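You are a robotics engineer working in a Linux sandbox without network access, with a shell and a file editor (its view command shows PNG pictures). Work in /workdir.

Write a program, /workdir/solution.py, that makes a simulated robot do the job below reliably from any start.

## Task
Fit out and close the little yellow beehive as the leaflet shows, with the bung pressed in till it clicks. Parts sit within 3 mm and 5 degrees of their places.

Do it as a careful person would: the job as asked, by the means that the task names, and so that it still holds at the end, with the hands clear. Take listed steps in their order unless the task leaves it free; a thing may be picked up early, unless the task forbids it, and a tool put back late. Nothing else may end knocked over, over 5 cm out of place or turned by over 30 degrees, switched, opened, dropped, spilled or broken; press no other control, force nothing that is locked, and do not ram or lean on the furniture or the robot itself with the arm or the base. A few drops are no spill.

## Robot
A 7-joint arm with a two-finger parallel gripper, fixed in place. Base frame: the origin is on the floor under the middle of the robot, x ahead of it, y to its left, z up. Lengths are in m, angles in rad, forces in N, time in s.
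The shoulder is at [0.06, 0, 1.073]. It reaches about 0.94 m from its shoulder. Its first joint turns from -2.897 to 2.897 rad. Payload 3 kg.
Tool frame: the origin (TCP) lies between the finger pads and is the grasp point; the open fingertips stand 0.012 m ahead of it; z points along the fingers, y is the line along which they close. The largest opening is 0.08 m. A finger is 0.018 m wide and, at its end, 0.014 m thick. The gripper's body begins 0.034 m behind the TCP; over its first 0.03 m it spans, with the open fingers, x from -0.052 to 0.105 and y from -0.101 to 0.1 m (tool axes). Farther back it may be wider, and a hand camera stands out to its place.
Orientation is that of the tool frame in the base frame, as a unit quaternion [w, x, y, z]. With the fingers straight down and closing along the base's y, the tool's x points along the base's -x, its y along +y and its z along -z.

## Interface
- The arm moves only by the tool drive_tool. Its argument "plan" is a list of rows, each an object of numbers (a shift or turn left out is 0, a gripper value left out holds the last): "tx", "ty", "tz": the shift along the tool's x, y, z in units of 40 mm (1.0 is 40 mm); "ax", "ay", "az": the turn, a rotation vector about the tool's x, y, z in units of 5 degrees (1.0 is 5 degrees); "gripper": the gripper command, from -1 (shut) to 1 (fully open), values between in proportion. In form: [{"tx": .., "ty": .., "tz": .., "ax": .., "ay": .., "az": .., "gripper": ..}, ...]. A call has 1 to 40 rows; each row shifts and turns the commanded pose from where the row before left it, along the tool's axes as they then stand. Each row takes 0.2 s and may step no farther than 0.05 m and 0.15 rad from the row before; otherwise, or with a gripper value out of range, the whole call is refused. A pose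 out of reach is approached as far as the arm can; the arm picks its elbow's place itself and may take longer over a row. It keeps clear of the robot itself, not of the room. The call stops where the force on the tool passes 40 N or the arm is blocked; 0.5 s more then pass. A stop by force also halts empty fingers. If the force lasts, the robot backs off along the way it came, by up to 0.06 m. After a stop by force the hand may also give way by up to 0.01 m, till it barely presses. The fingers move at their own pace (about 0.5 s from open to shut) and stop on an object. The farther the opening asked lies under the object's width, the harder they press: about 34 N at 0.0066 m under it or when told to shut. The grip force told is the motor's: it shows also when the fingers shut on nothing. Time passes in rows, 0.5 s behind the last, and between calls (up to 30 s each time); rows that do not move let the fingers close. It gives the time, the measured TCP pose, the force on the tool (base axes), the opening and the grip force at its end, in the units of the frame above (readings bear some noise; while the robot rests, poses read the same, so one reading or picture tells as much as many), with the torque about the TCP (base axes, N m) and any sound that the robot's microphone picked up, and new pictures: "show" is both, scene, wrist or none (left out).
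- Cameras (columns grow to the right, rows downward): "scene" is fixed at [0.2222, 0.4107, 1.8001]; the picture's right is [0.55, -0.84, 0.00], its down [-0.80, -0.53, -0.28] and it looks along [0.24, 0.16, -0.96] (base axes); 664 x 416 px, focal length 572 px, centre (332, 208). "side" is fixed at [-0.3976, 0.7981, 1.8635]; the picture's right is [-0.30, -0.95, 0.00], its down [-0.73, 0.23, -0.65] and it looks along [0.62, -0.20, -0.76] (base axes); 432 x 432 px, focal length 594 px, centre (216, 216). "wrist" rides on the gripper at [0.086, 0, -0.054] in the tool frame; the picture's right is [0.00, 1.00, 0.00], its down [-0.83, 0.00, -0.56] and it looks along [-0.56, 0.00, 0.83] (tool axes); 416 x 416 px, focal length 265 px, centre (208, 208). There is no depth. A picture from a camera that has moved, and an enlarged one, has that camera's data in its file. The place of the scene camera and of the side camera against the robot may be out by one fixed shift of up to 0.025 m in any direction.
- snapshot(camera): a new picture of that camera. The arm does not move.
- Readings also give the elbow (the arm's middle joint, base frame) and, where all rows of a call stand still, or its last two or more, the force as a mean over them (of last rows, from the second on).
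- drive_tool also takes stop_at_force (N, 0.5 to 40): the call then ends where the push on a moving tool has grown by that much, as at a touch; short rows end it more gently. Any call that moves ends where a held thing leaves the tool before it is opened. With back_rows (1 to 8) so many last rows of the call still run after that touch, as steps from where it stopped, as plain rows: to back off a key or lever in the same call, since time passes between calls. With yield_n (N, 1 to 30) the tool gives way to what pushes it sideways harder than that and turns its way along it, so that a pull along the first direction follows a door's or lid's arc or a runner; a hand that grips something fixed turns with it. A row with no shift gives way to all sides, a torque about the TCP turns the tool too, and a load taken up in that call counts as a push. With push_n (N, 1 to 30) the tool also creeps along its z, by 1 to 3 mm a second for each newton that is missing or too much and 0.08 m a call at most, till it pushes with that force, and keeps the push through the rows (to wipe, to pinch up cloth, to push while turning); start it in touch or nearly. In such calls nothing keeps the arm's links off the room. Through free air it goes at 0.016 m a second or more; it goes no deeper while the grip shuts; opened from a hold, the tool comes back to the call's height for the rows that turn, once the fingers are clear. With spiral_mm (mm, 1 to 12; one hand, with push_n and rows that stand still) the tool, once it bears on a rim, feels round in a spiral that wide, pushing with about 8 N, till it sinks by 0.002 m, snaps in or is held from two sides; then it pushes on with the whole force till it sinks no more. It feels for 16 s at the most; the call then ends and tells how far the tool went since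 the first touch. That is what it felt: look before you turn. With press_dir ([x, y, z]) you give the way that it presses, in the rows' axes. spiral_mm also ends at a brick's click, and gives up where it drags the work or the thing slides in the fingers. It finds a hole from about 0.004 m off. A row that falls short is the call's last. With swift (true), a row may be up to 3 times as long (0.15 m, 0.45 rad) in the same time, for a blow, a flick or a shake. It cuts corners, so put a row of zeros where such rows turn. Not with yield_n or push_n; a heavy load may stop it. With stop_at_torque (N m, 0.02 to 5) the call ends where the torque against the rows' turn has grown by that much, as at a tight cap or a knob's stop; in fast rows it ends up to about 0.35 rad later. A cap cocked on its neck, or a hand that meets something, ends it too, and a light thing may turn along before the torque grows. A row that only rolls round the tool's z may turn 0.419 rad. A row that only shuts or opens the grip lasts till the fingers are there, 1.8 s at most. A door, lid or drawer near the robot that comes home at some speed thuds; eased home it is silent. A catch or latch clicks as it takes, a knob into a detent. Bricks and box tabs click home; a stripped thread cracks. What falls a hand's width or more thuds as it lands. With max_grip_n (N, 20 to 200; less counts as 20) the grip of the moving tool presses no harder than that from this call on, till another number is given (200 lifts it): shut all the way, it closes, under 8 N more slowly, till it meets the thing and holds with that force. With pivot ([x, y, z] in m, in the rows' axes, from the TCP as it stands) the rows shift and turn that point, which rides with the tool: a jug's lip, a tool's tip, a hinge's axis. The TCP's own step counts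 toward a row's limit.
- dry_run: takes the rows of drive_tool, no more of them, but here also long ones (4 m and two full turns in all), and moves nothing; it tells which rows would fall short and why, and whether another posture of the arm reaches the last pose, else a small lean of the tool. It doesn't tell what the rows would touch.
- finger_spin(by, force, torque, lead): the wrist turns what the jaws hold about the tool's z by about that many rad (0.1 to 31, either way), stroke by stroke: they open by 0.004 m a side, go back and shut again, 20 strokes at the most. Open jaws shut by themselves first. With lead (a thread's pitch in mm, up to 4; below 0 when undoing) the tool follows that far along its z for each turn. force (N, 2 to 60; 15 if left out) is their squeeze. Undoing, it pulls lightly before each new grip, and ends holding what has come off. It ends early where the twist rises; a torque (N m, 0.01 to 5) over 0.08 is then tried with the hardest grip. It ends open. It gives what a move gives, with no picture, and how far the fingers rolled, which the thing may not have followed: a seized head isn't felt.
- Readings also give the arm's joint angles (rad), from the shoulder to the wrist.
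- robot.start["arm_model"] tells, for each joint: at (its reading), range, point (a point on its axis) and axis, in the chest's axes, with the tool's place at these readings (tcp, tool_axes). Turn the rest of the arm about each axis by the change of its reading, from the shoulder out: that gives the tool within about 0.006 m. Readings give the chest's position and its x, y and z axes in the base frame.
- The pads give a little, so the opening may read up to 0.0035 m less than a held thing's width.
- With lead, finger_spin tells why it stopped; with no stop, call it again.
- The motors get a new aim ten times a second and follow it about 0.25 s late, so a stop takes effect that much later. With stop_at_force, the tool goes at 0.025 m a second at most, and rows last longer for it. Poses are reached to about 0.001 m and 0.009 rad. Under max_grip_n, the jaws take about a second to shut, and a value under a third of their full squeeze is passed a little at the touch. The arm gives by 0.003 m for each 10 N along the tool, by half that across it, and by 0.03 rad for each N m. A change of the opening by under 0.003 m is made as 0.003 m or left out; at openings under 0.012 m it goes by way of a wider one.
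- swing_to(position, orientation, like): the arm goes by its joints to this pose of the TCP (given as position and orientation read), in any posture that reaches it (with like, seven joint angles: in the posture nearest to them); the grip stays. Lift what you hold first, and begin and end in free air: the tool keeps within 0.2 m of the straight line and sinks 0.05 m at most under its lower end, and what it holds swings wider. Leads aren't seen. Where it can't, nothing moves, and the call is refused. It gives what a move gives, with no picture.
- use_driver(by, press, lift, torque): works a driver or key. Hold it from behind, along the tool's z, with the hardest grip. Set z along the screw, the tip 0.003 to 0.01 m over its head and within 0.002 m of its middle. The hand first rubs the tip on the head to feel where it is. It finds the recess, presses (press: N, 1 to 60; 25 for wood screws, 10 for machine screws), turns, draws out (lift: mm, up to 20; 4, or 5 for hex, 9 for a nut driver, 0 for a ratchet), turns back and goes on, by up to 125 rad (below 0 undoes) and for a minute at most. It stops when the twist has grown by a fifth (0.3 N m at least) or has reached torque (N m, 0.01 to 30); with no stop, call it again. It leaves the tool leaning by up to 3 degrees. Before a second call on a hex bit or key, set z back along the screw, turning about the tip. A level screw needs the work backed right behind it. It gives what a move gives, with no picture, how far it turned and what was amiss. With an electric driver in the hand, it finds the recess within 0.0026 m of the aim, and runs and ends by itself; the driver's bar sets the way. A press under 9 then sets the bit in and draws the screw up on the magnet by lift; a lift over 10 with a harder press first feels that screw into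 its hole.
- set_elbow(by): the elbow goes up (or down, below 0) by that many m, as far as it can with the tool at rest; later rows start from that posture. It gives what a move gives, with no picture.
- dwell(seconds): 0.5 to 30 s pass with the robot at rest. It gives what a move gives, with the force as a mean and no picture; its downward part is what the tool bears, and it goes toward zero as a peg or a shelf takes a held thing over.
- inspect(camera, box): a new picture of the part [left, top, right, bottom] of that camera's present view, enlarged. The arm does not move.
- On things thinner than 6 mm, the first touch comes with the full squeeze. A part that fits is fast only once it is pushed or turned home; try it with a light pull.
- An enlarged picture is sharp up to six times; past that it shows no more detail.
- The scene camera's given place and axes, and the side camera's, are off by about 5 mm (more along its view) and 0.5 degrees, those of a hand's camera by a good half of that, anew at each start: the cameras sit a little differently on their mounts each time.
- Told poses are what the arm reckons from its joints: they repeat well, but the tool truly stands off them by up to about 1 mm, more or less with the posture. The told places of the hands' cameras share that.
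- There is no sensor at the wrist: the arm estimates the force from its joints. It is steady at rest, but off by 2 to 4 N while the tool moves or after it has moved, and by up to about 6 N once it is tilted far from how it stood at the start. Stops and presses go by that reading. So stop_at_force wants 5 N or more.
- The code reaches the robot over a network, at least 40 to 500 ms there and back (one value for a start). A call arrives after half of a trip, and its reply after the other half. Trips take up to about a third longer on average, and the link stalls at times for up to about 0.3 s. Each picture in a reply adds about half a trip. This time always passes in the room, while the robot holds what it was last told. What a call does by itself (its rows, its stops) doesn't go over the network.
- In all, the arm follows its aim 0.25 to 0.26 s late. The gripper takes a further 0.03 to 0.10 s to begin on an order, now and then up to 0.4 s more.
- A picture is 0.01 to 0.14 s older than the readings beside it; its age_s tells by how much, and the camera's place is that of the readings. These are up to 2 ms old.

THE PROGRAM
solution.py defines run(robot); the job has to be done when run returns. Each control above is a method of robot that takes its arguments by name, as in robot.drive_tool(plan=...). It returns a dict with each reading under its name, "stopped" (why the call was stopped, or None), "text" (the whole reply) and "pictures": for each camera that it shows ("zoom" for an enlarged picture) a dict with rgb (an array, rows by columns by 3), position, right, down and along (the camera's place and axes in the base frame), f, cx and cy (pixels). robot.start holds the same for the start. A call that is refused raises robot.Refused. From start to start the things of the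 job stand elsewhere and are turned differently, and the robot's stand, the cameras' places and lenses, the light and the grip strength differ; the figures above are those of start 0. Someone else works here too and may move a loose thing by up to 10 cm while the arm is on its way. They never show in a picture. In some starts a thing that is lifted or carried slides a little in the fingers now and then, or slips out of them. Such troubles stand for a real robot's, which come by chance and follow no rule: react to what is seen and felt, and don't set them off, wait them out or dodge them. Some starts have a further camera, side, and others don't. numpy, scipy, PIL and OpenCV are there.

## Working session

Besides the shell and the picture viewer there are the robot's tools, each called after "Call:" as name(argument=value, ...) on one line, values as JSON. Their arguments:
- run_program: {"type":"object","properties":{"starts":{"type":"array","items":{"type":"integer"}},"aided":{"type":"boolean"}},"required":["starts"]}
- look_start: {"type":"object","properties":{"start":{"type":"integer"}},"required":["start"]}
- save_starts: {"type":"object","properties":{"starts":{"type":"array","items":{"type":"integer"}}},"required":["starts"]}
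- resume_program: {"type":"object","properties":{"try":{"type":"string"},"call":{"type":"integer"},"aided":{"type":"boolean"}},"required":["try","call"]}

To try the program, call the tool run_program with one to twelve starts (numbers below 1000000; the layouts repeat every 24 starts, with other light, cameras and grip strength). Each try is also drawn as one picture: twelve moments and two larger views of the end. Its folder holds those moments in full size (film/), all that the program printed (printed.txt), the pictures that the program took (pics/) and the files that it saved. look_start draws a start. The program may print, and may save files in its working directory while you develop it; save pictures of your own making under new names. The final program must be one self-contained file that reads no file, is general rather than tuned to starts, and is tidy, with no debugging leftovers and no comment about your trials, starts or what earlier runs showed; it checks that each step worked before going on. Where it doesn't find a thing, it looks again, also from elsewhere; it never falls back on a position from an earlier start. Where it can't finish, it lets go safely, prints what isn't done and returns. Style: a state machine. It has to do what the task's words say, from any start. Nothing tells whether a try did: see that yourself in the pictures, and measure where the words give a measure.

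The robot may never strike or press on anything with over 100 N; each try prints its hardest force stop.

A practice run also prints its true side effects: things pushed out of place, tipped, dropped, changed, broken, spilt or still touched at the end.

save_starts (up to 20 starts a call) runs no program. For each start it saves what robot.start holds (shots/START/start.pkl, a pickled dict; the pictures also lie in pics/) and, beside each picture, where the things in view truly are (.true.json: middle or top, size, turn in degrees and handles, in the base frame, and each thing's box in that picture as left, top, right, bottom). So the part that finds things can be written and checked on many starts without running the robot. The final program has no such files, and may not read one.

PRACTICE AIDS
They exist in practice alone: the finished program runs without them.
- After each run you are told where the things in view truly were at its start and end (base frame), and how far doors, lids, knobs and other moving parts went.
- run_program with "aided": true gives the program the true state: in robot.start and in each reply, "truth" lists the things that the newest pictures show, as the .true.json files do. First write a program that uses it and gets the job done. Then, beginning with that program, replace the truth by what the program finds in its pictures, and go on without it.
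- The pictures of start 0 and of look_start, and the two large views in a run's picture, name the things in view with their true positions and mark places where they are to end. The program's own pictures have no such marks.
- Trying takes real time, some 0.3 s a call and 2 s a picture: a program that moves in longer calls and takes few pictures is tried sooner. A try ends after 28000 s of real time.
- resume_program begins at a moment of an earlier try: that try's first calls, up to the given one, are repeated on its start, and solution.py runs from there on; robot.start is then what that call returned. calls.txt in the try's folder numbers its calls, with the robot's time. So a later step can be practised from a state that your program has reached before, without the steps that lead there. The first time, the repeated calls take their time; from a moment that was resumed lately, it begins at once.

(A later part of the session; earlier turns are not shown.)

```bash
cd /workdir; cat src/30_vision.py
```

```text
# ----------------------------------------------------------------------------
# Seeing: colour finds a thing roughly, its edges give the exact pose
# ----------------------------------------------------------------------------

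# For each colour, the mix of red, green and blue in which it stands out from the table.
COLOURS = {"yellow": (0, 1, -1), "pale": (0, 0.6, 0), "tan": (0, 1, 0), "white": (0, 0, 0.5),
           "blue": (-1, 0, 0.8), "red": (1, -1.4, 0)}

# How freely a fit may shift and turn a thing (standard deviations).
MM_DEG = np.array([MM] * 3 + [DEG] * 3)
ON_TABLE = MM_DEG * [5, 5, 0.5, 0.1, 0.1, 5]
ANYWHERE = MM_DEG * [30, 30, 30, 1, 1, 5]
BENEATH = MM_DEG * [5, 5, 1.5, 0.15, 0.15, 3]
IN_FINGERS = MM_DEG * [0.4, 0.3, 0.8, 0.7, 0.4, 0.3]

GAMMA = 2.2     # a blurred edge keeps its place only in linear light


def sample(image, pixels):
    count, channels = pixels.size // 2, image.shape[2:]
    sheet = np.resize(np.float32(pixels - 0.5), (count // 500 + 1, 500, 2))
    values = cv2.remap(image, sheet, None, cv2.INTER_LINEAR, borderMode=cv2.BORDER_REPLICATE)
    return values.reshape(-1, *channels)[:count].reshape(pixels.shape[:-1] + channels)


class View:
    """One picture with its camera. `cover` lists (pose, boxes) of what is known to block the view."""

    def __init__(self, picture, mount=np.eye(4), cover=()):
        axes = np.array([picture["right"], picture["down"], picture["along"]], float).T
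        self.told = pose(Rotation.from_matrix(axes).as_matrix(), picture["position"])
        self.camera = self.told @ mount
        self.f = picture["f"]
        self.centre = np.array([picture["cx"], picture["cy"]])
        self.light = cv2.GaussianBlur(np.asarray(picture["rgb"], np.float32) ** GAMMA, (0, 0), 0.8)
        self.image = self.light ** (1 / GAMMA)
        self.size = np.array(self.image.shape[1::-1])
        self.cover = list(cover)
        gx, gy = (cv2.Sobel(self.image, cv2.CV_32F, *order) / 8 for order in ((1, 0), (0, 1)))
        xx, yy, xy = (gx * gx).sum(2), (gy * gy).sum(2), (gx * gy).sum(2)
        slope = np.sqrt(xx + yy)
        self.grain = 1.0 + 1.5 * np.percentile(slope, 40)
        crest = slope > 0.75 * cv2.dilate(slope, np.ones((3, 3)))
        strength = crest * slope ** 2 / (slope ** 2 + (2 * self.grain) ** 2)
        self.edges = np.dstack([xx - yy, 2 * xy]) * (strength / (slope ** 2 + 1e-6))[..., None]

    @property
    def eye(self):
        return self.camera[:3, 3]

    def project(self, points):
        local = apply(inverse(self.camera), points)
        return self.centre + self.f * local[..., :2] / np.maximum(local[..., 2:], 1e-3)

    def shows(self, points, others=()):
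        """Which points lie in the picture with nothing known before them."""
        pixels = self.project(points)
        seen = ((pixels > 4) & (pixels < self.size - 4)).all(1)
        for T, boxes in [*self.cover, *others]:
            if seen.any():
                back = inverse(T)
                seen[seen] = ~hidden(apply(back, points[seen]), apply(back, self.eye), boxes)
        return seen


class Outline:
    """The edges of a shape at a pose as one view should show them."""

    def __init__(self, shape, T, view, others=()):
        points = apply(T, shape.points)
        pixels = view.project(points)
        directions = shape.tangents @ T[:3, :3].T
        along = (view.project(points + MM * directions) - pixels) / MM
        scale = view.f / np.linalg.norm(points - view.eye, axis=1)
        length = np.linalg.norm(along, axis=1)
        keep = view.shows(points, [(T, shape.boxes), *others]) & (length > 0.1 * scale)
        self.solid = T, shape.boxes
        on_top = (shape.faces @ T[2, :3]).max(1) > 0.55
        self.view, self.on_top, self.directions = view, on_top[keep], directions[keep]
        self.points, self.pixels, self.scale = points[keep], pixels[keep], scale[keep]
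        self.tangents = along[keep] / length[keep, None]
        self.normals = self.tangents[:, ::-1] * [-1, 1]
        self.share_seen = keep[on_top].mean()

    def telling(self):
        """How much the top edges would move in the picture if the shape stood higher (0 to 1)."""
        moved = ((self.view.project(self.points + [0, 0, MM]) - self.pixels) * self.normals).sum(1) / (MM * self.scale)
        return self.share_seen * np.abs(moved[self.on_top]).mean() if self.on_top.any() else 0.0

    def measure(self, reach):
        """How far (pixels) the picture's edge lies from each point, within `reach` (m), and its weight."""
        width = np.clip(reach * self.scale, 2.0, 30.0)[:, None]
        steps = np.arange(-np.ceil(width.max()) - 1.5, np.ceil(width.max()) + 1.6, 0.5)
        line = self.pixels[:, None] + steps[None, :, None] * self.normals[:, None]
        profile = sum(sample(self.view.light, line + k * self.tangents[:, None]) for k in (-2, 0, 2)) / 3
        slope, contrast = (np.linalg.norm(p[:, 4:] - p[:, :-4], axis=2) / 2 for p in (profile, profile ** (1 / GAMMA)))
        before, here, after = slope[:, :-2], slope[:, 1:-1], slope[:, 2:]
        contrast, steps = contrast[:, 1:-1], steps[3:-3]
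        peaks = (here > before) & (here >= after) & (np.abs(steps) <= width) & (contrast > self.view.grain)
        merit = peaks * np.sqrt(contrast) * np.exp(-(steps / width) ** 2)
        best = np.arange(len(merit)), merit.argmax(1)
        curve = np.minimum(before[best] - 2 * here[best] + after[best], -1e-6)
        miss = steps[best[1]] + np.clip(0.25 * (before[best] - after[best]) / curve, -0.25, 0.25)
        return miss, peaks[best] * np.minimum(contrast[best] / (4 * self.view.grain), 1)

    def equations(self, reach, axes):
        """Weighted linear equations for a small motion of the points in the frame `axes`."""
        miss, weight = self.measure(reach)
        doubt = np.maximum(0.25 * reach * self.scale, 0.5)
        weight = np.sqrt(weight / (1 + (miss / doubt) ** 2) ** 2) / doubt * 0.25
        local = apply(inverse(self.view.camera), self.points)
        inward = -(self.normals * local[:, :2]).sum(1) / local[:, 2]
        pull = np.c_[self.normals, inward] * (self.view.f / local[:, 2:]) @ self.view.camera[:3, :3].T
        pull = pull @ axes[:3, :3]
        return np.c_[pull, np.cross(apply(inverse(axes), self.points), pull)] * weight[:, None], miss * weight

    def hits(self, within):
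        """How clearly (0 to 1) the picture shows an edge this close to each point."""
        miss, weight = self.measure(1.3 * within)
        return (np.abs(miss) < np.maximum(within * self.scale, 0.9)) * np.minimum(2 * weight, 1)

    def outermost(self):
        """Which points stand against the background."""
        back, rays = inverse(self.solid[0]), self.points - self.view.eye
        aside = np.cross(self.directions, rays)
        aside *= 0.7 * MM / np.linalg.norm(aside, axis=1, keepdims=True)
        left, right = (hidden(apply(back, self.view.eye + 3 * (rays + s * aside)), apply(back, self.view.eye), self.solid[1])
                       for s in (-1, 1))
        return ~(left & right)


def middle_axes(shape, T):
    return upright(apply(T, shape.middle), yaw_of(T))


def fit(shape, T, views, spread, reach=2 * MM, axes=None, others=()):
    """Pull the shape's edges onto the pictures'; `spread` says how freely it moves in `axes`."""
    axes = middle_axes(shape, T) if axes is None else axes
    start, change = T, np.zeros(6)
    for width in np.maximum(reach * np.array([1, 1, 0.7, 0.5, 0.35, 0.25, 0.25]), 0.5 * MM):
        normal, pull = np.diag(1 / spread ** 2), -change / spread ** 2
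        for view in views:
            outline = Outline(shape, T, view, others)
            if len(outline.points):
                rows, miss = outline.equations(width, axes)
                normal, pull = normal + rows.T @ rows, pull + rows.T @ miss
        change = change + np.linalg.solve(normal, pull)
        T = nudged(start, axes, change)
    return T


def support(shape, T, views, others=(), within=0.6 * MM):
    """The share of the shape's top edges that the views show where they should be."""
    outlines = [Outline(shape, T, view, others) for view in views]
    shown = sum(o.share_seen * o.hits(within)[o.on_top].mean() for o in outlines if o.on_top.sum() >= 12)
    return float(shown / max(sum(o.share_seen for o in outlines), 0.15))


def support_aloft(shape, T, views, others=(), within=0.4 * MM, least=20):
    """The same for a part in the air, of which all edges count, and most those against the background.

    If fewer than `least` of their points can be seen, the rest count as missing.
    """
    outlines = [o for o in (Outline(shape, T, view, others) for view in views) if len(o.points)]
    trust = [np.where(o.outermost(), 1, 0.4) for o in outlines]
    return float(sum(t @ o.hits(within) for t, o in zip(trust, outlines)) / max(sum(t.sum() for t in trust), least))


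def scan(shape, T, view, spans, axes=None, others=(), keep=3):
    """The best few poses on a grid round T; `spans` gives (half range, step) for each of six motions, or None."""
    axes = middle_axes(shape, T) if axes is None else axes
    outline = Outline(shape, T, view, others)
    if len(outline.points) < 12:
        return []
    pick = np.unique(np.linspace(0, len(outline.points) - 1, 160).astype(int))
    ranges = [np.arange(-round(s[0] / s[1]), round(s[0] / s[1]) + 1) * s[1] if s else np.zeros(1) for s in spans]
    coarse = max(s[1] for s in spans[:3] if s) * np.median(outline.scale)
    edges = cv2.GaussianBlur(view.edges, (0, 0), max(0.45 * coarse, 0.7))
    shifts = np.array(list(itertools.product(*ranges[:3])))
    turns = np.array(list(itertools.product(*ranges[3:])))
    ends = [apply(inverse(axes), outline.points[pick] + k * outline.directions[pick]) for k in (0, MM)]
    scores = []
    for angles in turns:
        points, ahead = (apply(axes @ turn(*angles), end) for end in ends)
        along = view.project(ahead) - view.project(points)
        double = 2 * np.arctan2(along[:, 1], along[:, 0])
        pixels = view.project(points[None] + (shifts @ axes[:3, :3].T)[:, None])
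        found = sample(edges, pixels) * ((pixels > 0) & (pixels < view.size)).all(2, keepdims=True)
        agree = -(found[..., 0] * np.cos(double) + found[..., 1] * np.sin(double))
        scores.append(np.maximum(agree, 0) @ np.where(outline.on_top[pick], 1.0, 0.5))
    scores = np.array(scores).reshape([len(r) for r in ranges[3:] + ranges[:3]])
    peaks = np.argwhere(scores == ndimage.maximum_filter(scores, 3, mode="nearest"))
    peaks = peaks[np.argsort(-scores[tuple(peaks.T)])[:keep]]
    return [nudged(T, axes, np.array([r[i] for r, i in zip(ranges, np.roll(peak, 3))])) for peak in peaks]


def track(shape, T, views, spans, spread=ON_TABLE, axes=None, others=(), hints=()):
    """The best pose near T or the hints, and its support: by a scan, then by a finer one round the best of that."""
    view = max(views, key=lambda v: Outline(shape, T, v, others).share_seen * np.sqrt(v.f))
    best = T, 0.0
    for keep in (3, 2):
        reach = max(s[1] for s in spans[:3] if s)
        for guess in [*hints, *scan(shape, best[0], view, spans, axes, others, keep)]:
            P = fit(shape, guess, views, spread, reach, axes, others)
            best = max(best, (P, support(shape, P, views, others)), key=second)
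        if not 0.3 < best[1] < 0.9:
            break
        spans, hints = [s and (1.5 * s[1], s[1] / 2) for s in spans], ()
    return best


def track_held(shape, T, views, tool, others):
    """The pose of a part in the fingers near T, and its support.

    It has most likely stayed, or slid straight down, at the most till its top is at the fingertips.
    """
    axes, best, merit = plumb(tool), (T, 0.0), -1.0
    depth = np.clip((shape.corners(T)[:, 2].max() - lowest(tool, fingers(0))) / MM, 10, 22)
    for down, ranges in ((0, None), (depth / 2 - 2, (2, 0, depth / 2 + 4, 0, 0, 0)), (0, (9, 0, 9, 0, 12, 0))):
        middle = nudged(T, axes, [0, 0, down * MM, 0, 0, 0])
        for guess in [P for view in views for P in scan(shape, middle, view, spans_for(shape, ranges, MM), axes, others)
                      ] if ranges else [T]:
            P = fit(shape, guess, views, IN_FINGERS, 1.2 * MM, axes, others)
            backing = support_aloft(shape, P, views, others)
            doubt = 0.05 * np.linalg.norm(offset(P @ inverse(T) @ axes, axes) / MM_DEG / [1.5, 1.5, 6, 3, 1.5, 3])
            if backing - doubt > merit:
                best, merit = (P, backing), backing - doubt
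        if merit > 0.85:
            break
    return best


def spans_for(shape, ranges, step=2 * MM):
    """Search spans from six half ranges in mm and degrees; turns are stepped to suit the shape's size."""
    steps = [step] * 3 + [1.3 * step / shape.radius] * 3
    spans = [(half, size) if half else None for half, size in zip(MM_DEG * ranges, steps)]
    return spans if shape.symmetry <= 2 else spans[:5] + [None]


def face_masks(outline, yaw, cell, half):
    """Weights for the means over a face and over a band round it."""
    grid = np.arange(-half, half + 1) * cell / MM
    x = grid[:, None] * np.cos(yaw) + grid[None] * np.sin(yaw)
    y = grid[None] * np.cos(yaw) - grid[:, None] * np.sin(yaw)
    if np.isscalar(outline):
        depth = np.hypot(x, y) - outline
    else:
        depth = np.min([np.max([x0 - x, x - x1, y0 - y, y - y1], axis=0) for x0, x1, y0, y1 in outline], axis=0)
    inside = np.clip(0.5 - depth * MM / cell, 0, 1)
    band = (depth > 2) & (depth < 11)
    return np.float32(inside / inside.sum()), np.float32(band / band.sum())


def spot(shape, view, floor, middle, radius, others=(), keep=4):
    """Likely upright poses of the shape on the level `floor` within `radius` of `middle`, with scores."""
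    colour, height, outline = shape.face
    cell = (3.5 if shape.radius > 0.08 else 2.5) * MM
    half = int(np.ceil((shape.radius + 12 * MM) / cell))
    count = fft.next_fast_len(2 * (int(radius / cell) + half), real=True)
    line = (np.arange(count) - count // 2) * cell
    x, y = np.meshgrid(middle[0] + line, middle[1] + line, indexing="ij")
    points = np.dstack([x, y, np.full_like(x, floor + height * MM)])
    coarse = points[1::3, 1::3]
    seen = view.shows(coarse.reshape(-1, 3), others).reshape(coarse.shape[:2])
    seen = cv2.resize(np.float32(seen), (count, count), interpolation=cv2.INTER_NEAREST) > 0
    if not seen.any():
        return []
    tone = sample(np.maximum(view.image @ np.float32(COLOURS[colour]), 0), view.project(points))
    tone = (tone - np.median(tone[seen])) * seen
    plain, squared = fft.rfft2(tone), fft.rfft2(tone ** 2)
    yaws = [0.0] if np.isscalar(outline) else np.arange(0, np.pi, min(10 * DEG, 8 * MM / shape.radius))
    best, best_yaw = np.full(x.shape, -np.inf), np.zeros(x.shape)
    for yaw in yaws:
        inside, band = (fft.rfft2(mask, x.shape).conj() for mask in face_masks(outline, yaw, cell, half))
        a, b, power = (fft.irfft2(s, x.shape) for s in (plain * inside, plain * band, squared * (inside + band) / 2))
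        score = (a - b) / 2 / np.sqrt(np.maximum(power - (a + b) ** 2 / 4, 0) + 8 ** 2)
        best_yaw[score > best] = yaw
        best = np.maximum(best, score)
    best, best_yaw = (np.roll(image, (half, half), (0, 1)) for image in (best, best_yaw))
    best[np.hypot(x - middle[0], y - middle[1]) > radius] = 0
    peaks = np.argwhere((best == ndimage.maximum_filter(best, 11)) & (best > 0.25))
    peaks = peaks[np.argsort(-best[tuple(peaks.T)])[:keep]]
    return [(upright((x[i, j], y[i, j], floor), best_yaw[i, j]), float(best[i, j])) for i, j in peaks]


def spot_leaflet(views, hive):
    """The pose behind the hive where a leaning sheet's outline best parts white from its ground, or None."""
    half_width, _, height = LEAFLET.high
    rim = np.array([(x * half_width, 0, 0, 0, 0, -1) for x in np.linspace(-1, 1, 15)]
                   + [(s * half_width, 0, z * height, s, 0, 0) for s in (-1, 1) for z in np.linspace(0.05, 0.95, 12)])
    places = apply(hive, list(itertools.product(np.arange(-0.2, 0.2, 0.005), np.arange(0.07, 0.35, 0.005), [0])))
    best, best_pose = 12.0, None
    for yaw in np.arange(-16, 17, 2) * DEG:
        R, score = turn(z=yaw_of(hive) + yaw) @ LEAFLET_LEAN, 0
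        for view in views:
            tone = view.image @ np.float32([-0.6, 0, 1])
            inner, outer = (view.project(places[:, None] + apply(R, rim[:, :3] + s * 6 * MM * rim[:, 3:]))
                            for s in (-1, 1))
            shown = ((inner > 0) & (inner < view.size) & (outer > 0) & (outer < view.size)).all(2)
            score = score + (shown * np.clip((sample(tone, inner) - sample(tone, outer)) / 25, -1, 1)).sum(1)
        if score.max() > best:
            best, best_pose = score.max(), shift(*places[score.argmax()]) @ R
    return best_pose


def spot_hive(view, floors, middle, radius):
    """The hive's pose and its support, on a table of unknown height."""
    guesses = [guess for floor in floors for guess in spot(HIVE, view, floor, middle, radius, keep=1)]
    if not guesses:
        return None, 0.0
    T = max(guesses, key=lambda guess: guess[1])[0]
    spans = spans_for(HIVE, (15, 15, 15, 0, 0, 5), 3 * MM)
    return max((track(HIVE, T @ turn(z=flip), [view], spans, ANYWHERE) for flip in (0, np.pi)), key=lambda r: r[1])


def calibrate(sightings):
    """The hive's pose and the hand camera's true seat from (view, hive pose) pairs taken from several sides."""
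    rim = shift(z=HIVE.high[2])
    first = upright(apply(sightings[0][1], rim[:3, 3]), yaw_of(sightings[0][1]))
    spread = np.r_[MM_DEG * [20, 20, 20, 0.05, 0.05, 5], MM_DEG * [2.5, 2.5, 2.5, 0.3, 0.3, 0.3]]
    noise = MM_DEG * [0.3, 0.3, 0.4, 0.1, 0.1, 0.05]

    def unpack(x):
        return nudged(first, first, (x * spread)[:6]), nudged(np.eye(4), np.eye(4), (x * spread)[6:])

    def misses(x):
        top, mount = unpack(x)
        return np.concatenate([x] + [offset(view.told @ mount @ inverse(view.camera) @ T @ rim, top) / noise
                                     for view, T in sightings])

    top, mount = unpack(least_squares(misses, np.zeros(12), loss="soft_l1", f_scale=2).x)
    return top @ inverse(rim), mount
```

```bash
cd /workdir; cat src/60_steps.py; cat src/20_shapes.py
```

```text
# ----------------------------------------------------------------------------
# The leaflet's steps, and how each part is held for its step
# ----------------------------------------------------------------------------

@dataclass
class Grip:
    tool: np.ndarray    # the tool's pose in the part's frame
    entry: np.ndarray   # the same before the fingers close: in closing they may draw a light part over and turn it
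    width: float
    wide: float         # the opening with which they come down
    cost: float
    play: float = 3.5 * MM  # how much wider than the part they open to let it go

    @property
    def loose(self):
        return max(self.width + self.play, 13 * MM)

    def holds(self, opening):
        """Whether the shut fingers stand as far apart as they should on the part, which may have stayed askew."""
        askew = 20 * MM * np.sin(angle_between(self.entry, self.tool))
        return max(self.width - 4.5 * MM, 2 * MM) < opening < self.width + askew + 2.5 * MM


def grips(spots, heading, width, depths, tilt, asides=(0,), skews=(0,), handicap=0.0):
    """Ways to pinch a part from its top, in mm and degrees; the first spot and depth and that tilt are best.

    spots: places on its top. heading: the camera's side. depths: how far down the fingertips reach.
    asides, skews: how far off centre and how far turned the fingers may come down.
    """
    options = []
    for (i, place), (j, depth), lean in itertools.product(enumerate(spots), enumerate(depths), range(-24, 51, 4)):
        T = hand_pose(np.array(place) * MM, heading * DEG, lean * DEG) @ shift(z=-FINGER_TIP / 2)
        T = raised(T, (place[2] - depth) * MM - lowest(T, fingers(0)[:1]))
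        for aside, skew in itertools.product(asides, skews):
            entry = nudged(T, at_mm(*place), [0, 0, 0, 0, 0, skew * DEG]) @ shift(y=aside * MM)
            wide = ((width + 26 * np.sin(abs(skew) * DEG)) / np.cos(skew * DEG) + 2 * abs(aside) + 12) * MM
            cost = handicap + 0.15 * i + 0.6 * j + ((lean - tilt) / 25) ** 2 + abs(aside) / 8 + abs(skew) / 20
            if wide < WIDE_OPEN + 5 * MM:
                options.append(Grip(T, entry, width * MM, min(wide, WIDE_OPEN), cost))
    return options


def pinches(spots, axis, width, play=3.5):
    """Ways to pinch a part that has fallen over: closing along this axis of it, at the spots (mm), from all round."""
    options, axes = [], np.eye(3)
    for place, angle, side, back in itertools.product(spots, np.arange(0, 360, 12) * DEG, (1, -1), (0, 4, 8)):
        across, ahead = side * axes[axis], apply(turn(*axes[axis] * angle), axes[axis - 1])
        T = pose(np.c_[np.cross(across, ahead), across, ahead], (np.array(place) - back * ahead) * MM)
        options.append(Grip(T, T, width * MM, (width + 12) * MM, 1.5 + back / 8, play * MM))
    return options


@dataclass(eq=False)
class Step:
    """Putting a part on a seat. Places and heights are in mm from the seat."""
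    part: Thing
    base: Thing                     # what it goes on or in
    seat: np.ndarray                # its pose there
    grips: list
    halts: tuple = ((0, 0, 20),)    # places from which to look on the way in
    mouths: tuple = (10,)           # heights at which it is steadied before it goes straight on down
    slack: float = 8                # held up higher than this, it has missed its seat
    drops: tuple = (0,)             # heights from which it may be let go where the fingers have no room lower down
    leans: tuple = (0,)             # the degrees by which it may lean when it is let go
    tolerance: float = 2.4          # farther from its seat than this, it is taken up and set right
    aside: bool = False             # whether it only moves the part about, to make room or to take it better
    again: bool = False             # whether the part is already there, but may have been dragged off its seat

    @property
    def goal(self):
        return self.base.pose @ self.seat


def leaflet_steps(bench):
    """The steps in the leaflet's order."""
    hive, board = bench.hive, bench.board
    excluder_grips = grips([(0, 0, 88)], 90, 4, (20, 12), 12) + pinches([(0, 0, 79), (0, 38, 79)], 0, 4)
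    feeder_grips = grips([(0, 0, 88)], 0, 12, (19, 12), 8)
    frame_grips = grips([(0, 0, 84)], 90, 16, (17, 12, 6), 10) + pinches([(0, 0, 80), (0, 24, 80), (0, 38, 80)], 0, 16)
    block_grips = grips([(0, -y, 22) for y in (2, 4, 6, 8, 10)], 90, 50, (13, 9), 24, (0, -11, 11))
    board_grips = grips([(x, y, 20) for y in (0, -20, -40) for x in (49, -49)], 90, 14, (13,), 4, (0, -12, 12))
    bung_grips = grips([(0, 0, 17.5)], 0, 37, (9.5,), 0, (0, -9, 9, -18, 18))
    roof_grips = grips([(0, 0, 57)], 0, 20, (19,), 8, (0, -12, 12))
    board_step = Step(board, hive, at_mm(0, 0, 100), board_grips, [(0, 0, 20)], [4], 4.5, tolerance=1.6)
    return [
        Step(bench.excluder, hive, at_mm(SLOT_X, 0, 10), excluder_grips, [(6, 0, 104)], [94]),
        Step(bench.feeder, hive, at_mm(73, 0, 10), feeder_grips, [(0, 0, 104)], [94, 3], tolerance=1.6),
        *[Step(frame, hive, at_mm(x, 0, 15), frame_grips, [(0, 0, 100), (0, 0, 20)], [11], 5, (0, 8, 14))
          for frame, x in zip(bench.frames, NOTCH_X)],
        Step(bench.block, hive, at_mm(CRADLE[0], CRADLE[1] + 0.3, 10), block_grips, [(0, -4, 105)], [8], 2.2),
        board_step,
        Step(bench.bung, board, at_mm(0, 0, 0), bung_grips, [(0, 0, 36), (0, 0, 18)], [8], 3.5),
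        replace(board_step, tolerance=1.9, again=True),
        Step(bench.roof, hive, at_mm(0, 0, 90), roof_grips, [(0, 0, 45)], [19, 3], 5, tolerance=1.6),
    ]


def spare_grips(bench):
    """Further grips that serve only to move things about on the table."""
    across = grips([(-x, 0, 22) for x in (0, 8, 16)], 0, 24, (15,), 0, (0, -12, 12, -24, 24), (0, -20, 20, -40, 40))
    cornerwise = [grip for skew in (-8, 8, -16, 16, -24, 24) for grip in grips(
        [(0, 0, 22)], 90 + skew, 50 * np.cos(skew * DEG) + 23 * np.sin(abs(skew) * DEG), (15,), 20, handicap=abs(skew) / 20)]
    by_lug_or_foot = pinches([(0, 54, 80), (0, -54, 80)], 2, 8, 26) + pinches([(0, 0, 6), (0, 34, 6)], 0, 12)
    return {
        **dict.fromkeys(bench.frames, by_lug_or_foot),
        bench.block: across + cornerwise + pinches([(0, 0, 11)], 0, 50) + pinches([(0, 0, 12), (15, 0, 11)], 1, 23)
                     + pinches([(16, 0, 11)], 2, 22),
        bench.feeder: pinches([(0, 0, 79)], 1, 12) + pinches([(0, 34, 55), (0, 34, 12), (0, 0, 12)], 0, 41),
        bench.bung: pinches([(0, 0, 11.5)], 0, 37),
        bench.rack: grips([(0, 54, 100), (0, -54, 100)], 0, 12, (20,), 4),
        bench.stand: grips([(0, y, 22) for y in (0, 25)], 90, 48, (15,), 4),
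    }


@dataclass
class Plan:
    step: Step
    grip: Grip
    pick: np.ndarray    # the turn that makes the part lie the way round that the grip means
    place: np.ndarray   # its pose, so turned, against its seat when it is let go
    drop: float         # the same upward
    cost: float


EASY = 6.0      # a plan that costs no more than this needs no bettering
UPSIDE_DOWN = 125 * DEG


class Planner:
    def __init__(self, bench, steps):
        self.bench = bench
        self.setbacks = []      # poses of the tool from which taking a part has come to nothing
        self.handles = spare_grips(bench)
        for step in steps:
            if not step.again:
                self.handles[step.part] = step.grips + self.handles.get(step.part, [])

    def picks(self, part, T, options):
        """(cost, grip, turn) for each of the grips with which the part can be taken at T, the best first."""
        bench, ways = self.bench, []
        obstacles, beside = bench.obstacles(part), Obstacles(bench.around(part))
        itself, bearing = Obstacles([(T, part.shape.hull)]), bench.arm.reach.bearing(T[:3, 3])
        for grip in options:
            tools = [(T @ spin @ grip.entry, spin) for spin in part.shape.alike(np.eye(4))]
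            cost, tool, spin = min(((bench.strain(tool, grip.wide, obstacles, LIFT) + 0.2 * abs(wrap(yaw_of(tool) - bearing)),
                                     tool, spin) for tool, spin in tools), key=first)
            if np.isfinite(cost):
                cost += grip.cost + shortfall(itself.clearance(tool, HAND), 2 * MM, 8 * MM)
                cost += sum(1.5 * np.exp(-((offset(tool, P) / MM_DEG / 12) ** 2).sum()) for P in self.setbacks)
                if not np.allclose(grip.entry, grip.tool):
                    cost += shortfall(beside.clearance(tool @ inverse(grip.tool), part.shape.hull), 3 * MM, 10 * MM)
                hand = np.vstack([HAND, fingers(grip.wide)])
                if np.isfinite(cost) and all(solids.clearance(backed(tool, by), hand) > 0
                                             for by in (0, 0.02, 0.05) for solids in (itself, obstacles)):
                    ways.append((cost, grip, spin))
        return sorted(ways, key=first)

    def seating(self, step, ways):
        """The best of the ways to take the part that also serves to seat it, or None."""
        bench, part, goal, best = self.bench, step.part, step.goal, None
        obstacles = bench.obstacles(part)
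        for cost, grip, pick in ways:
            heading = yaw_of(part.pose @ pick @ grip.tool)
            spins = [pick] if part in bench.holders else part.shape.alike(np.eye(4))
            for drop, lean, spin in itertools.product(step.drops, step.leans, spins):
                total = cost + drop / 30 + abs(lean) / 12
                if best and total >= best.cost:
                    continue
                T = nudged(goal @ spin, goal @ spin @ grip.tool, [0, 0, 0, 0, lean * DEG, 0])
                T = raised(T, lowest(goal, part.shape.hull) - lowest(T, part.shape.hull))
                tool = raised(T @ grip.tool, drop * MM)
                total += bench.strain(tool, grip.loose, obstacles, LIFT) + 0.2 * abs(wrap(yaw_of(tool) - heading))
                if total < (best.cost if best else np.inf):
                    best = Plan(step, grip, pick, inverse(goal) @ T, drop * MM, total)
        return best

    def free_places(self, part, T):
        """(room, pose) for the places on the table to which the part at T could be shifted."""
        bench, shape = self.bench, part.shape
        beside, core = Obstacles(bench.around(part)), (shape.corners(T) + apply(T, shape.middle)) / 2
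        for x, y in itertools.product(np.arange(-0.6, 0.6, 0.025), repeat=2):
            way = shift(*bench.table.pose[:3, :2] @ (x, y))
            if bench.on_table(apply(way, core), 25 * MM):
                room = beside.clearance(way @ T, shape.hull)
                if room > 12 * MM:
                    yield room, way @ T

    def set_down(self, part, T, base=None, leans=(0,)):
        base = base or self.bench.table
        return Step(part, base, inverse(base.pose) @ T, self.handles[part], leans=leans, aside=True)

    def rests(self, part):
        """Steps that stand the part on free parts of the table; one that is upside down is first laid on its side."""
        bench, lean = self.bench, lean_of(part.pose)
        beside, rest = Obstacles(bench.around(part)), turn(x=np.pi / 2 * (lean > UPSIDE_DOWN))
        rest = bench.table.pose @ raised(rest, -lowest(rest, part.shape.hull))
        places = sorted(self.free_places(part, rest), key=lambda place: (
            0.1 * np.linalg.norm((place[1] - bench.hive.pose)[:3, 3]) - min(place[0], 0.07)))
        for (_, T), yaw in itertools.product(places[::2][:45], [0, 90, 45, 135] + [180, 270] * int(lean > UPSIDE_DOWN)):
            T = nudged(T, middle_axes(part.shape, T), [0, 0, 0, 0, 0, yaw * DEG])
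            if beside.clearance(T, part.shape.hull) > 12 * MM:
                yield self.set_down(part, T, leans=(0, -10, 10, -20, 20) if lean > 20 * DEG else (0,))

    def hangings(self, frame):
        """Steps that lay a frame's lugs on the walls of the holder or the hive, where it has room to swing down."""
        bench = self.bench
        beside = Obstacles(bench.around(frame))
        for base, x, side in itertools.product((bench.rack, bench.hive), (0, -12, 12, -24, 24, -36, 36, -48, 48, -60, 60),
                                               (1, -1)):
            lugs = base.pose @ at_mm(x, 0, 109)
            swing = [lugs @ turn(y=side * angle * DEG) @ at_mm(0, 0, -80) for angle in (-20, 0, 25, 50, 70, 90)]
            free = list(itertools.takewhile(lambda T: beside.clearance(T, FRAME.hull[1:]) > 2 * MM, swing))
            yield from (self.set_down(frame, T, base) for T in free[3:])

    def staging(self, step, limit):
        """A plan under this cost that sets the part down where, and as, it can be taken better; or None."""
        part, best = step.part, None
        ways = self.picks(part, part.pose, self.handles[part])[:60]
        rests = self.hangings if part.shape is FRAME and lean_of(part.pose) < UPSIDE_DOWN else self.rests
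        for rest in rests(part) if ways else ():
            move = after = self.seating(rest, ways)
            if move and move.cost < limit and lean_of(rest.goal) < 20 * DEG:
                after = self.seating(step, self.picks(part, rest.goal, step.grips))
            if after and max(move.cost, after.cost) < limit:
                best, limit = move, max(move.cost, after.cost)
                if limit < max(ways[0][0] + 2, 3):
                    break
        return best

    def plan(self, step):
        """A plan for the step, or else one that makes the step possible or easier; None if there is neither."""
        part = step.part
        best = self.seating(step, self.picks(part, part.pose, step.grips))
        if step.aside or part.shape is EXCLUDER or best and (best.cost < EASY or part.shape is FRAME):
            return best
        return self.staging(step, best.cost - 2 if best else np.inf) or best

    def pusher(self, part, direction, length):
        """(cost, first pose, last pose) of the shut fingers for pushing the part that far; None if they have no room."""
        bench, solid, options = self.bench, (part.pose, part.shape.hull), []
        obstacles, itself = bench.obstacles(part), Obstacles([solid])
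        middle, heights = apply(part.pose, part.shape.middle), part.shape.corners(part.pose)[:, 2]
        bearing, hand = np.arctan2(direction[1], direction[0]), np.vstack([HAND, fingers(0)])
        for height, aside in itertools.product(np.linspace(heights.max() - 7 * MM, heights.min() + 7 * MM, 8),
                                               np.arange(-12, 13, 3) * MM):
            behind = apply(upright((*middle[:2], height), bearing), (-0.2, aside, 0))
            spot = behind + direction * (cast(behind, direction, [solid]) - 14 * MM).clip(0, 1)
            for heading, tilt in itertools.product(np.arange(4) * np.pi / 2, np.array([0, 16, -16, 32]) * DEG):
                tool = hand_pose(spot, bearing + heading, tilt) @ shift(z=-FINGER_TIP / 2)
                if 0 < itself.clearance(shift(*-8 * MM * direction) @ tool, hand) < 20 * MM:
                    way = [shift(*direction * s) @ tool for s in (-8 * MM, length / 2, length + 3 * MM)]
                    if all(obstacles.clearance(backed(T, by), hand) > MM for T in way for by in (0, 0.03)):
                        cost = max(bench.strain(T, 0, obstacles, LIFT) for T in way)
                        options.append((cost + abs(aside) / 0.01 + (height - heights.min()) / 0.05, way[0], way[-1]))
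        return min((option for option in options if np.isfinite(option[0])), key=first, default=None)

    def shove(self, part):
        """(first pose, last pose of the fingers, the part's new pose) for pushing it to where it can be taken; or None.

        On its way the part may brush along its neighbours.
        """
        bench, shape, T = self.bench, part.shape, part.pose
        beside = Obstacles(bench.around(part))
        least = min(beside.clearance(T, shape.hull), 3 * MM) - 2.5 * MM
        along = min((T[:3, axis] for axis in np.argsort(shape.low - shape.high)[:2]), key=lambda v: round(abs(v[2]), 1))
        swings = np.array([0, 180, 90, -90, 45, -45, 135, -135]) * DEG
        directions = [apply(turn(z=swing), unit(along * [1, 1, 0])) for swing in swings]
        for length in np.arange(0.02, 0.11, 0.01):
            directions = [d for d in directions if beside.clearance(shift(*d * length) @ T, shape.hull) > least - length / 5
                          and bench.on_table(apply(T, shape.middle)[None] + d * length, 10 * MM)]
            for direction in directions:
                nearly = shift(*direction * (length - 5 * MM)) @ T
                if any(cost < EASY for cost, _, _ in self.picks(part, nearly, self.handles[part])):
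                    way = self.pusher(part, direction, length)
                    if way:
                        return *way[1:], shift(*direction * length) @ T
        return None

    def parking(self, thing):
        """Steps that set a thing aside: on the table, the nearest first, and last on the crown board's battens."""
        bench, board = self.bench, self.bench.board
        places = sorted((T for _, T in self.free_places(thing, thing.pose)),
                        key=lambda T: np.linalg.norm((T - thing.pose)[:3, 3]))
        steps = [self.set_down(thing, T) for T in places[1:60]]
        if thing is bench.rack and board.holder is bench.table and board.pose is not None:
            steps.append(self.set_down(thing, pose(thing.pose[:3, :3], apply(board.pose, (0, 0, BOARD.high[2]))), board))
        return steps

    @contextmanager
    def supposing(self, thing, T):
        """For the time being, take a thing on the table to be at T or, with None, gone."""
        home, thing.place = thing.place, None if T is None else inverse(self.bench.table.pose) @ T
        yield
        thing.place = home

    def clearing(self, step):
        """A step that moves a neighbour out of this step's way, or None."""
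        bench, part = self.bench, step.part
        neighbours = [thing for thing in bench.loose if thing.holder is bench.table and thing is not part.root
                      and thing.pose is not None and lean_of(thing.pose) < 5 * DEG]
        for thing in sorted(neighbours, key=lambda t: distance(part.pose[None, :3, 3], t.pose, t.shape.hull)[0])[:2]:
            with self.supposing(thing, None):
                ideal = self.plan(step)
                options = [grip for _, grip, _ in self.picks(part, part.pose, self.handles[part])]
            ways = self.picks(thing, thing.pose, self.handles[thing]) if ideal else []
            for aside in self.parking(thing) if ways else ():
                limit = max(ideal.cost + 2, EASY)
                with self.supposing(thing, aside.goal):
                    plan = any(cost < limit for cost, _, _ in self.picks(part, part.pose, options)) and self.plan(step)
                if plan and plan.cost < limit and self.seating(aside, ways):
                    return aside
        return None
# ----------------------------------------------------------------------------
# The kit. Each shape has its origin under its middle, z up; measures are in mm.
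# ----------------------------------------------------------------------------

class Shape:
    """A body made of boxes, with points along its edges and the coloured face it is found by.

    rings: round edges as (radius, height). face: a level face as (colour, height, outline),
    the outline being a radius or a list of (x0, x1, y0, y1). hull: its boxes for collisions.
    blind: boxes that hide edges and have none. symmetry: how often it looks alike in a full turn.
    reversible: whether it looks alike upside down.
    """

    def __init__(self, spans, face=None, rings=(), hull=None, blind=(), step=3.0, least=1, symmetry=2, reversible=False):
        self.boxes = boxes_mm(*spans, *blind)
        self.hull = self.boxes if hull is None else boxes_mm(*hull)
        self.face, self.symmetry, self.reversible = face, symmetry, reversible
        self.low, self.high = self.hull[:, 0].min(0), self.hull[:, 1].max(0)
        self.middle = (self.low + self.high) / 2
        self.radius = np.linalg.norm(self.high - self.low) / 2
        edges = list(self._box_edges(boxes_mm(*spans), step * MM, least))
        for radius, height in rings:
            angle = np.arange(0, 2 * np.pi, step / 2 / radius)
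            c, s, zero = np.cos(angle), np.sin(angle), np.zeros_like(angle)
            level = np.c_[zero, zero, zero + (1 if height == max(h for _, h in rings) else -1)]
            edges.append((np.c_[radius * c, radius * s, zero + height] * MM, np.c_[-s, c, zero],
                          np.stack([level, np.c_[c, s, zero]], axis=1)))
        self.points, self.tangents, self.faces = (np.concatenate(part) for part in zip(*edges))

    def corners(self, T, margin=0.0):
        return apply(T, list(itertools.product(*zip(self.low - margin, self.high + margin))))

    def alike(self, T):
        """The poses in which it looks as it does at T."""
        ways_up = [T, T @ shift(z=self.high[2]) @ turn(x=np.pi)] if self.reversible else [T]
        return [P @ turn(z=2 * np.pi * k / self.symmetry) for P in ways_up for k in range(self.symmetry)]

    def skin(self):
        """Points spread over its hull, each with its outward normal scaled by the area that it stands for."""
        points, areas, axes = [], [], np.eye(3)
        for box, along, side in itertools.product(self.hull, range(3), (0, 1)):
            size = box[1] - box[0]
            counts = np.where(axes[along], 1, np.ceil(size * 5 / self.radius)).astype(int)
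            shares = (np.indices(counts).reshape(3, -1).T + 0.5) / counts
            shares[:, along] = side
            points.append(box[0] + shares * size)
            areas.append(np.tile((2 * side - 1) * axes[along] * size.prod() / size[along] / len(shares), (len(shares), 1)))
        points, areas = np.vstack(points), np.vstack(areas)
        outside = distance(points + MM * np.sign(areas), np.eye(4), self.hull) > 0
        return points[outside], areas[outside]

    def _box_edges(self, boxes, step, least):
        """Points along the outer edges of the boxes, with their directions and the normals of their two faces."""
        axes = np.eye(3)
        for box, along, i, j in itertools.product(boxes, range(3), (0, 1), (0, 1)):
            u, v = (along + 1) % 3, (along + 2) % 3
            count = max(least, int((box[1, along] - box[0, along]) / step))
            share = np.outer((np.arange(count) + 0.5) / count, axes[along]) + i * axes[u] + j * axes[v]
            points = box[0] + share * (box[1] - box[0])
            filled = 0
            for du, dv in itertools.product((-5e-5, 5e-5), repeat=2):
                probe = (points + du * axes[u] + dv * axes[v])[:, None]
                filled += ((probe > self.boxes[:, 0]) & (probe < self.boxes[:, 1])).all(2).any(1)
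            keep = filled == 1
            faces = [(2 * i - 1) * axes[u], (2 * j - 1) * axes[v]]
            yield points[keep], np.tile(axes[along], (keep.sum(), 1)), np.tile(faces, (keep.sum(), 1, 1))


def nearest_turn(poses, T):
    return min(poses, key=lambda P: angle_between(P, T))


def strayed(shape, A, B):
    """How far the shape's corners move from one pose to the other."""
    return np.linalg.norm(shape.corners(A) - shape.corners(B), axis=1).max()


NOTCH_X = (-80, -46, -12, 22)       # frame notches along the hive
SLOT_X = 46                         # excluder slot
CRADLE = (-30, -73)                 # the entrance block's place on the landing board
RACK_X = (-70.5, -23.5, 23.5, 70.5)  # frame notches along the frame holder


def notched_walls(half_length, floor, notches, half_width):
    """The two long walls of the hive or the frame holder, with notches for the frames' lugs."""
    cuts = sorted(x + side * half_width for x in notches for side in (-1, 1))
    ends = [-half_length] + cuts + [half_length]
    spans = []
    for s in (-1, 1):
        spans.append((-half_length, half_length, s * 56, s * 60, floor, 100))
        for k, (a, b) in enumerate(zip(ends, ends[1:])):
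            spans.append((a, b, s * 48.2, s * 56, floor, 91 if k % 2 else 100))
    return spans


def hive_shape():
    walls = notched_walls(109, 10, NOTCH_X, 8.8)
    spans = [span for span in walls if not (span[0] > 0 and span[1] == 109)]
    x = CRADLE[0]
    for s in (-1, 1):
        spans += [(NOTCH_X[-1] + 8.8, SLOT_X - 3.2, s * 48.2, s * 56, 10, 100),
                  (SLOT_X - 3.2, SLOT_X + 3.2, s * 52, s * 56, 10, 100),
                  (SLOT_X + 3.2, 109, s * 48.2, s * 56, 10, 100),
                  (s * 97.3, s * 109, -48.2, 48.2, 10, 100),
                  (x + s * 26.2, x + s * 32.4, -89.6, -60, 10, 16)]
    spans += [(-109, 109, -60, 60, 0, 10), (x - 45, x + 45, -96, -60, 0, 10),
              (x - 26.2, x + 26.2, -89.6, -86, 10, 13)]
    rim = [(-109, 109, 48, 60), (-109, 109, -60, -48), (-109, -97, -60, 60), (97, 109, -60, 60)]
    return Shape(spans, ("yellow", 100, rim),
                 hull=[(*wall, 0, 100) for wall in rim] + [(x - 45, x + 45, -96, -60, 0, 16), (-97, 97, -48, 48, 0, 10)],
                 symmetry=1)


def rack_shape(filled):
    """The frame holder with the top bars of the frames that hang at these places."""
    walls = [(-90, 90, 48, 60), (-90, 90, -60, -48)]
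    bars = [(x - 8, x + 8, -55, 55) for x in filled]
    spans = notched_walls(90, 8, [x for x in RACK_X if x not in filled], 8.8) + [(-90, 90, -60, 60, 0, 8)]
    return Shape(spans + [(*bar, 91, 99) for bar in bars], ("pale", 100, walls + bars),
                 hull=[(*wall, 0, 100) for wall in walls] + [(-90, 90, -48, 48, 0, 8)],
                 blind=[(x - 6, x + 6, -44, 44, 15, 92) for x in filled])


HIVE = hive_shape()
EMPTY_STAND = Shape([(-24, 24, -60, 60, 0, 22)], ("pale", 22, [(-24, 24, -60, 60)]))
FULL_STAND = Shape([(-24, 24, -60, 60, 0, 22)], ("white", 93, [(-2, 2, -51, 51)]), hull=[(-24, 24, -60, 60, 0, 22)],
                   blind=[(-6, 6, -52, 52, 22, 93)])
EXCLUDER = Shape([(-2.25, 2.25, -50.8, 50.8, 0, 88)], ("white", 88, [(-2, 2, -51, 51)]), step=5.0, least=14, reversible=True)
FEEDER = Shape([(-18.4, 18.4, -43.1, 43.1, 0, 3), (-17, 17, -5.95, 5.95, 3, 88),
                *[(s * 18.4, s * 20.3, -43.6, 43.6, 0, 66.3) for s in (-1, 1)],
                *[(-18.9, 18.9, s * 43.1, s * 45, 0, 66.3) for s in (-1, 1)]],
               ("blue", 55, [(-21, 21, -45, 45)]), hull=[(-21, 21, -45.5, 45.5, 0, 67), (-18, 18, -6, 6, 67, 88)])
FRAME = Shape([(-8.1, 8.1, -54.9, 54.9, 76, 83.9), (-5.9, 5.9, -43.8, 43.8, 0, 76)], ("pale", 84, [(-8, 8, -55, 55)]), least=14)
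BLOCK = Shape([(-24.6, -7.2, -11.6, 11.6, 0, 22), (7.2, 24.6, -11.6, 11.6, 0, 22), (-7.2, 7.2, -11.6, 11.6, 9, 22)],
              ("red", 18, [(-25, 25, -12, 12)]), hull=[(-25, 25, -12, 12, 0, 22)], step=1.5)
BOARD = Shape([(-109, 109, -60, 60, 0, 6), (-55.8, -42.4, -56, 56, 6, 20), (42.4, 55.8, -56, 56, 6, 20)],
              ("pale", 6, [(-109, 109, -60, 60)]), rings=[(13.5, 6.05)])
BUNG = Shape([], ("tan", 17, 18.5), rings=[(18.6, 17), (18.8, 6.3), (13.2, 0)], symmetry=24,
             hull=[(-18.5, 18.5, -9, 9, 0, 17.5), (-9, 9, -18.5, 18.5, 0, 17.5)],
             blind=[(-17, 17, -7, 7, 6.4, 16.9), (-7, 7, -17, 17, 6.4, 16.9), (-13, 13, -13, 13, 6.4, 16.9),
                    (-9, 9, -9, 9, 0.1, 6.4)])
ROOF = Shape([(-120.2, 120.2, -70.5, 70.5, 0, 36.5), (-49.2, 49.2, -9.8, 9.8, 36.7, 57)],
             ("white", 36, [(-120, 120, -71, 71)]), hull=[(-120.5, 120.5, -71.5, 71.5, 0, 37), (-50, 50, -10, 10, 37, 57)])
TABLE = Shape([(-3000, 3000, -3000, 3000, -100, 0)], step=1000)
LEAFLET = Shape([(-210, 210, 0, 1, 0, 297)], step=6.0, symmetry=1)
LEAFLET_LEAN = turn(x=-27 * DEG)
```

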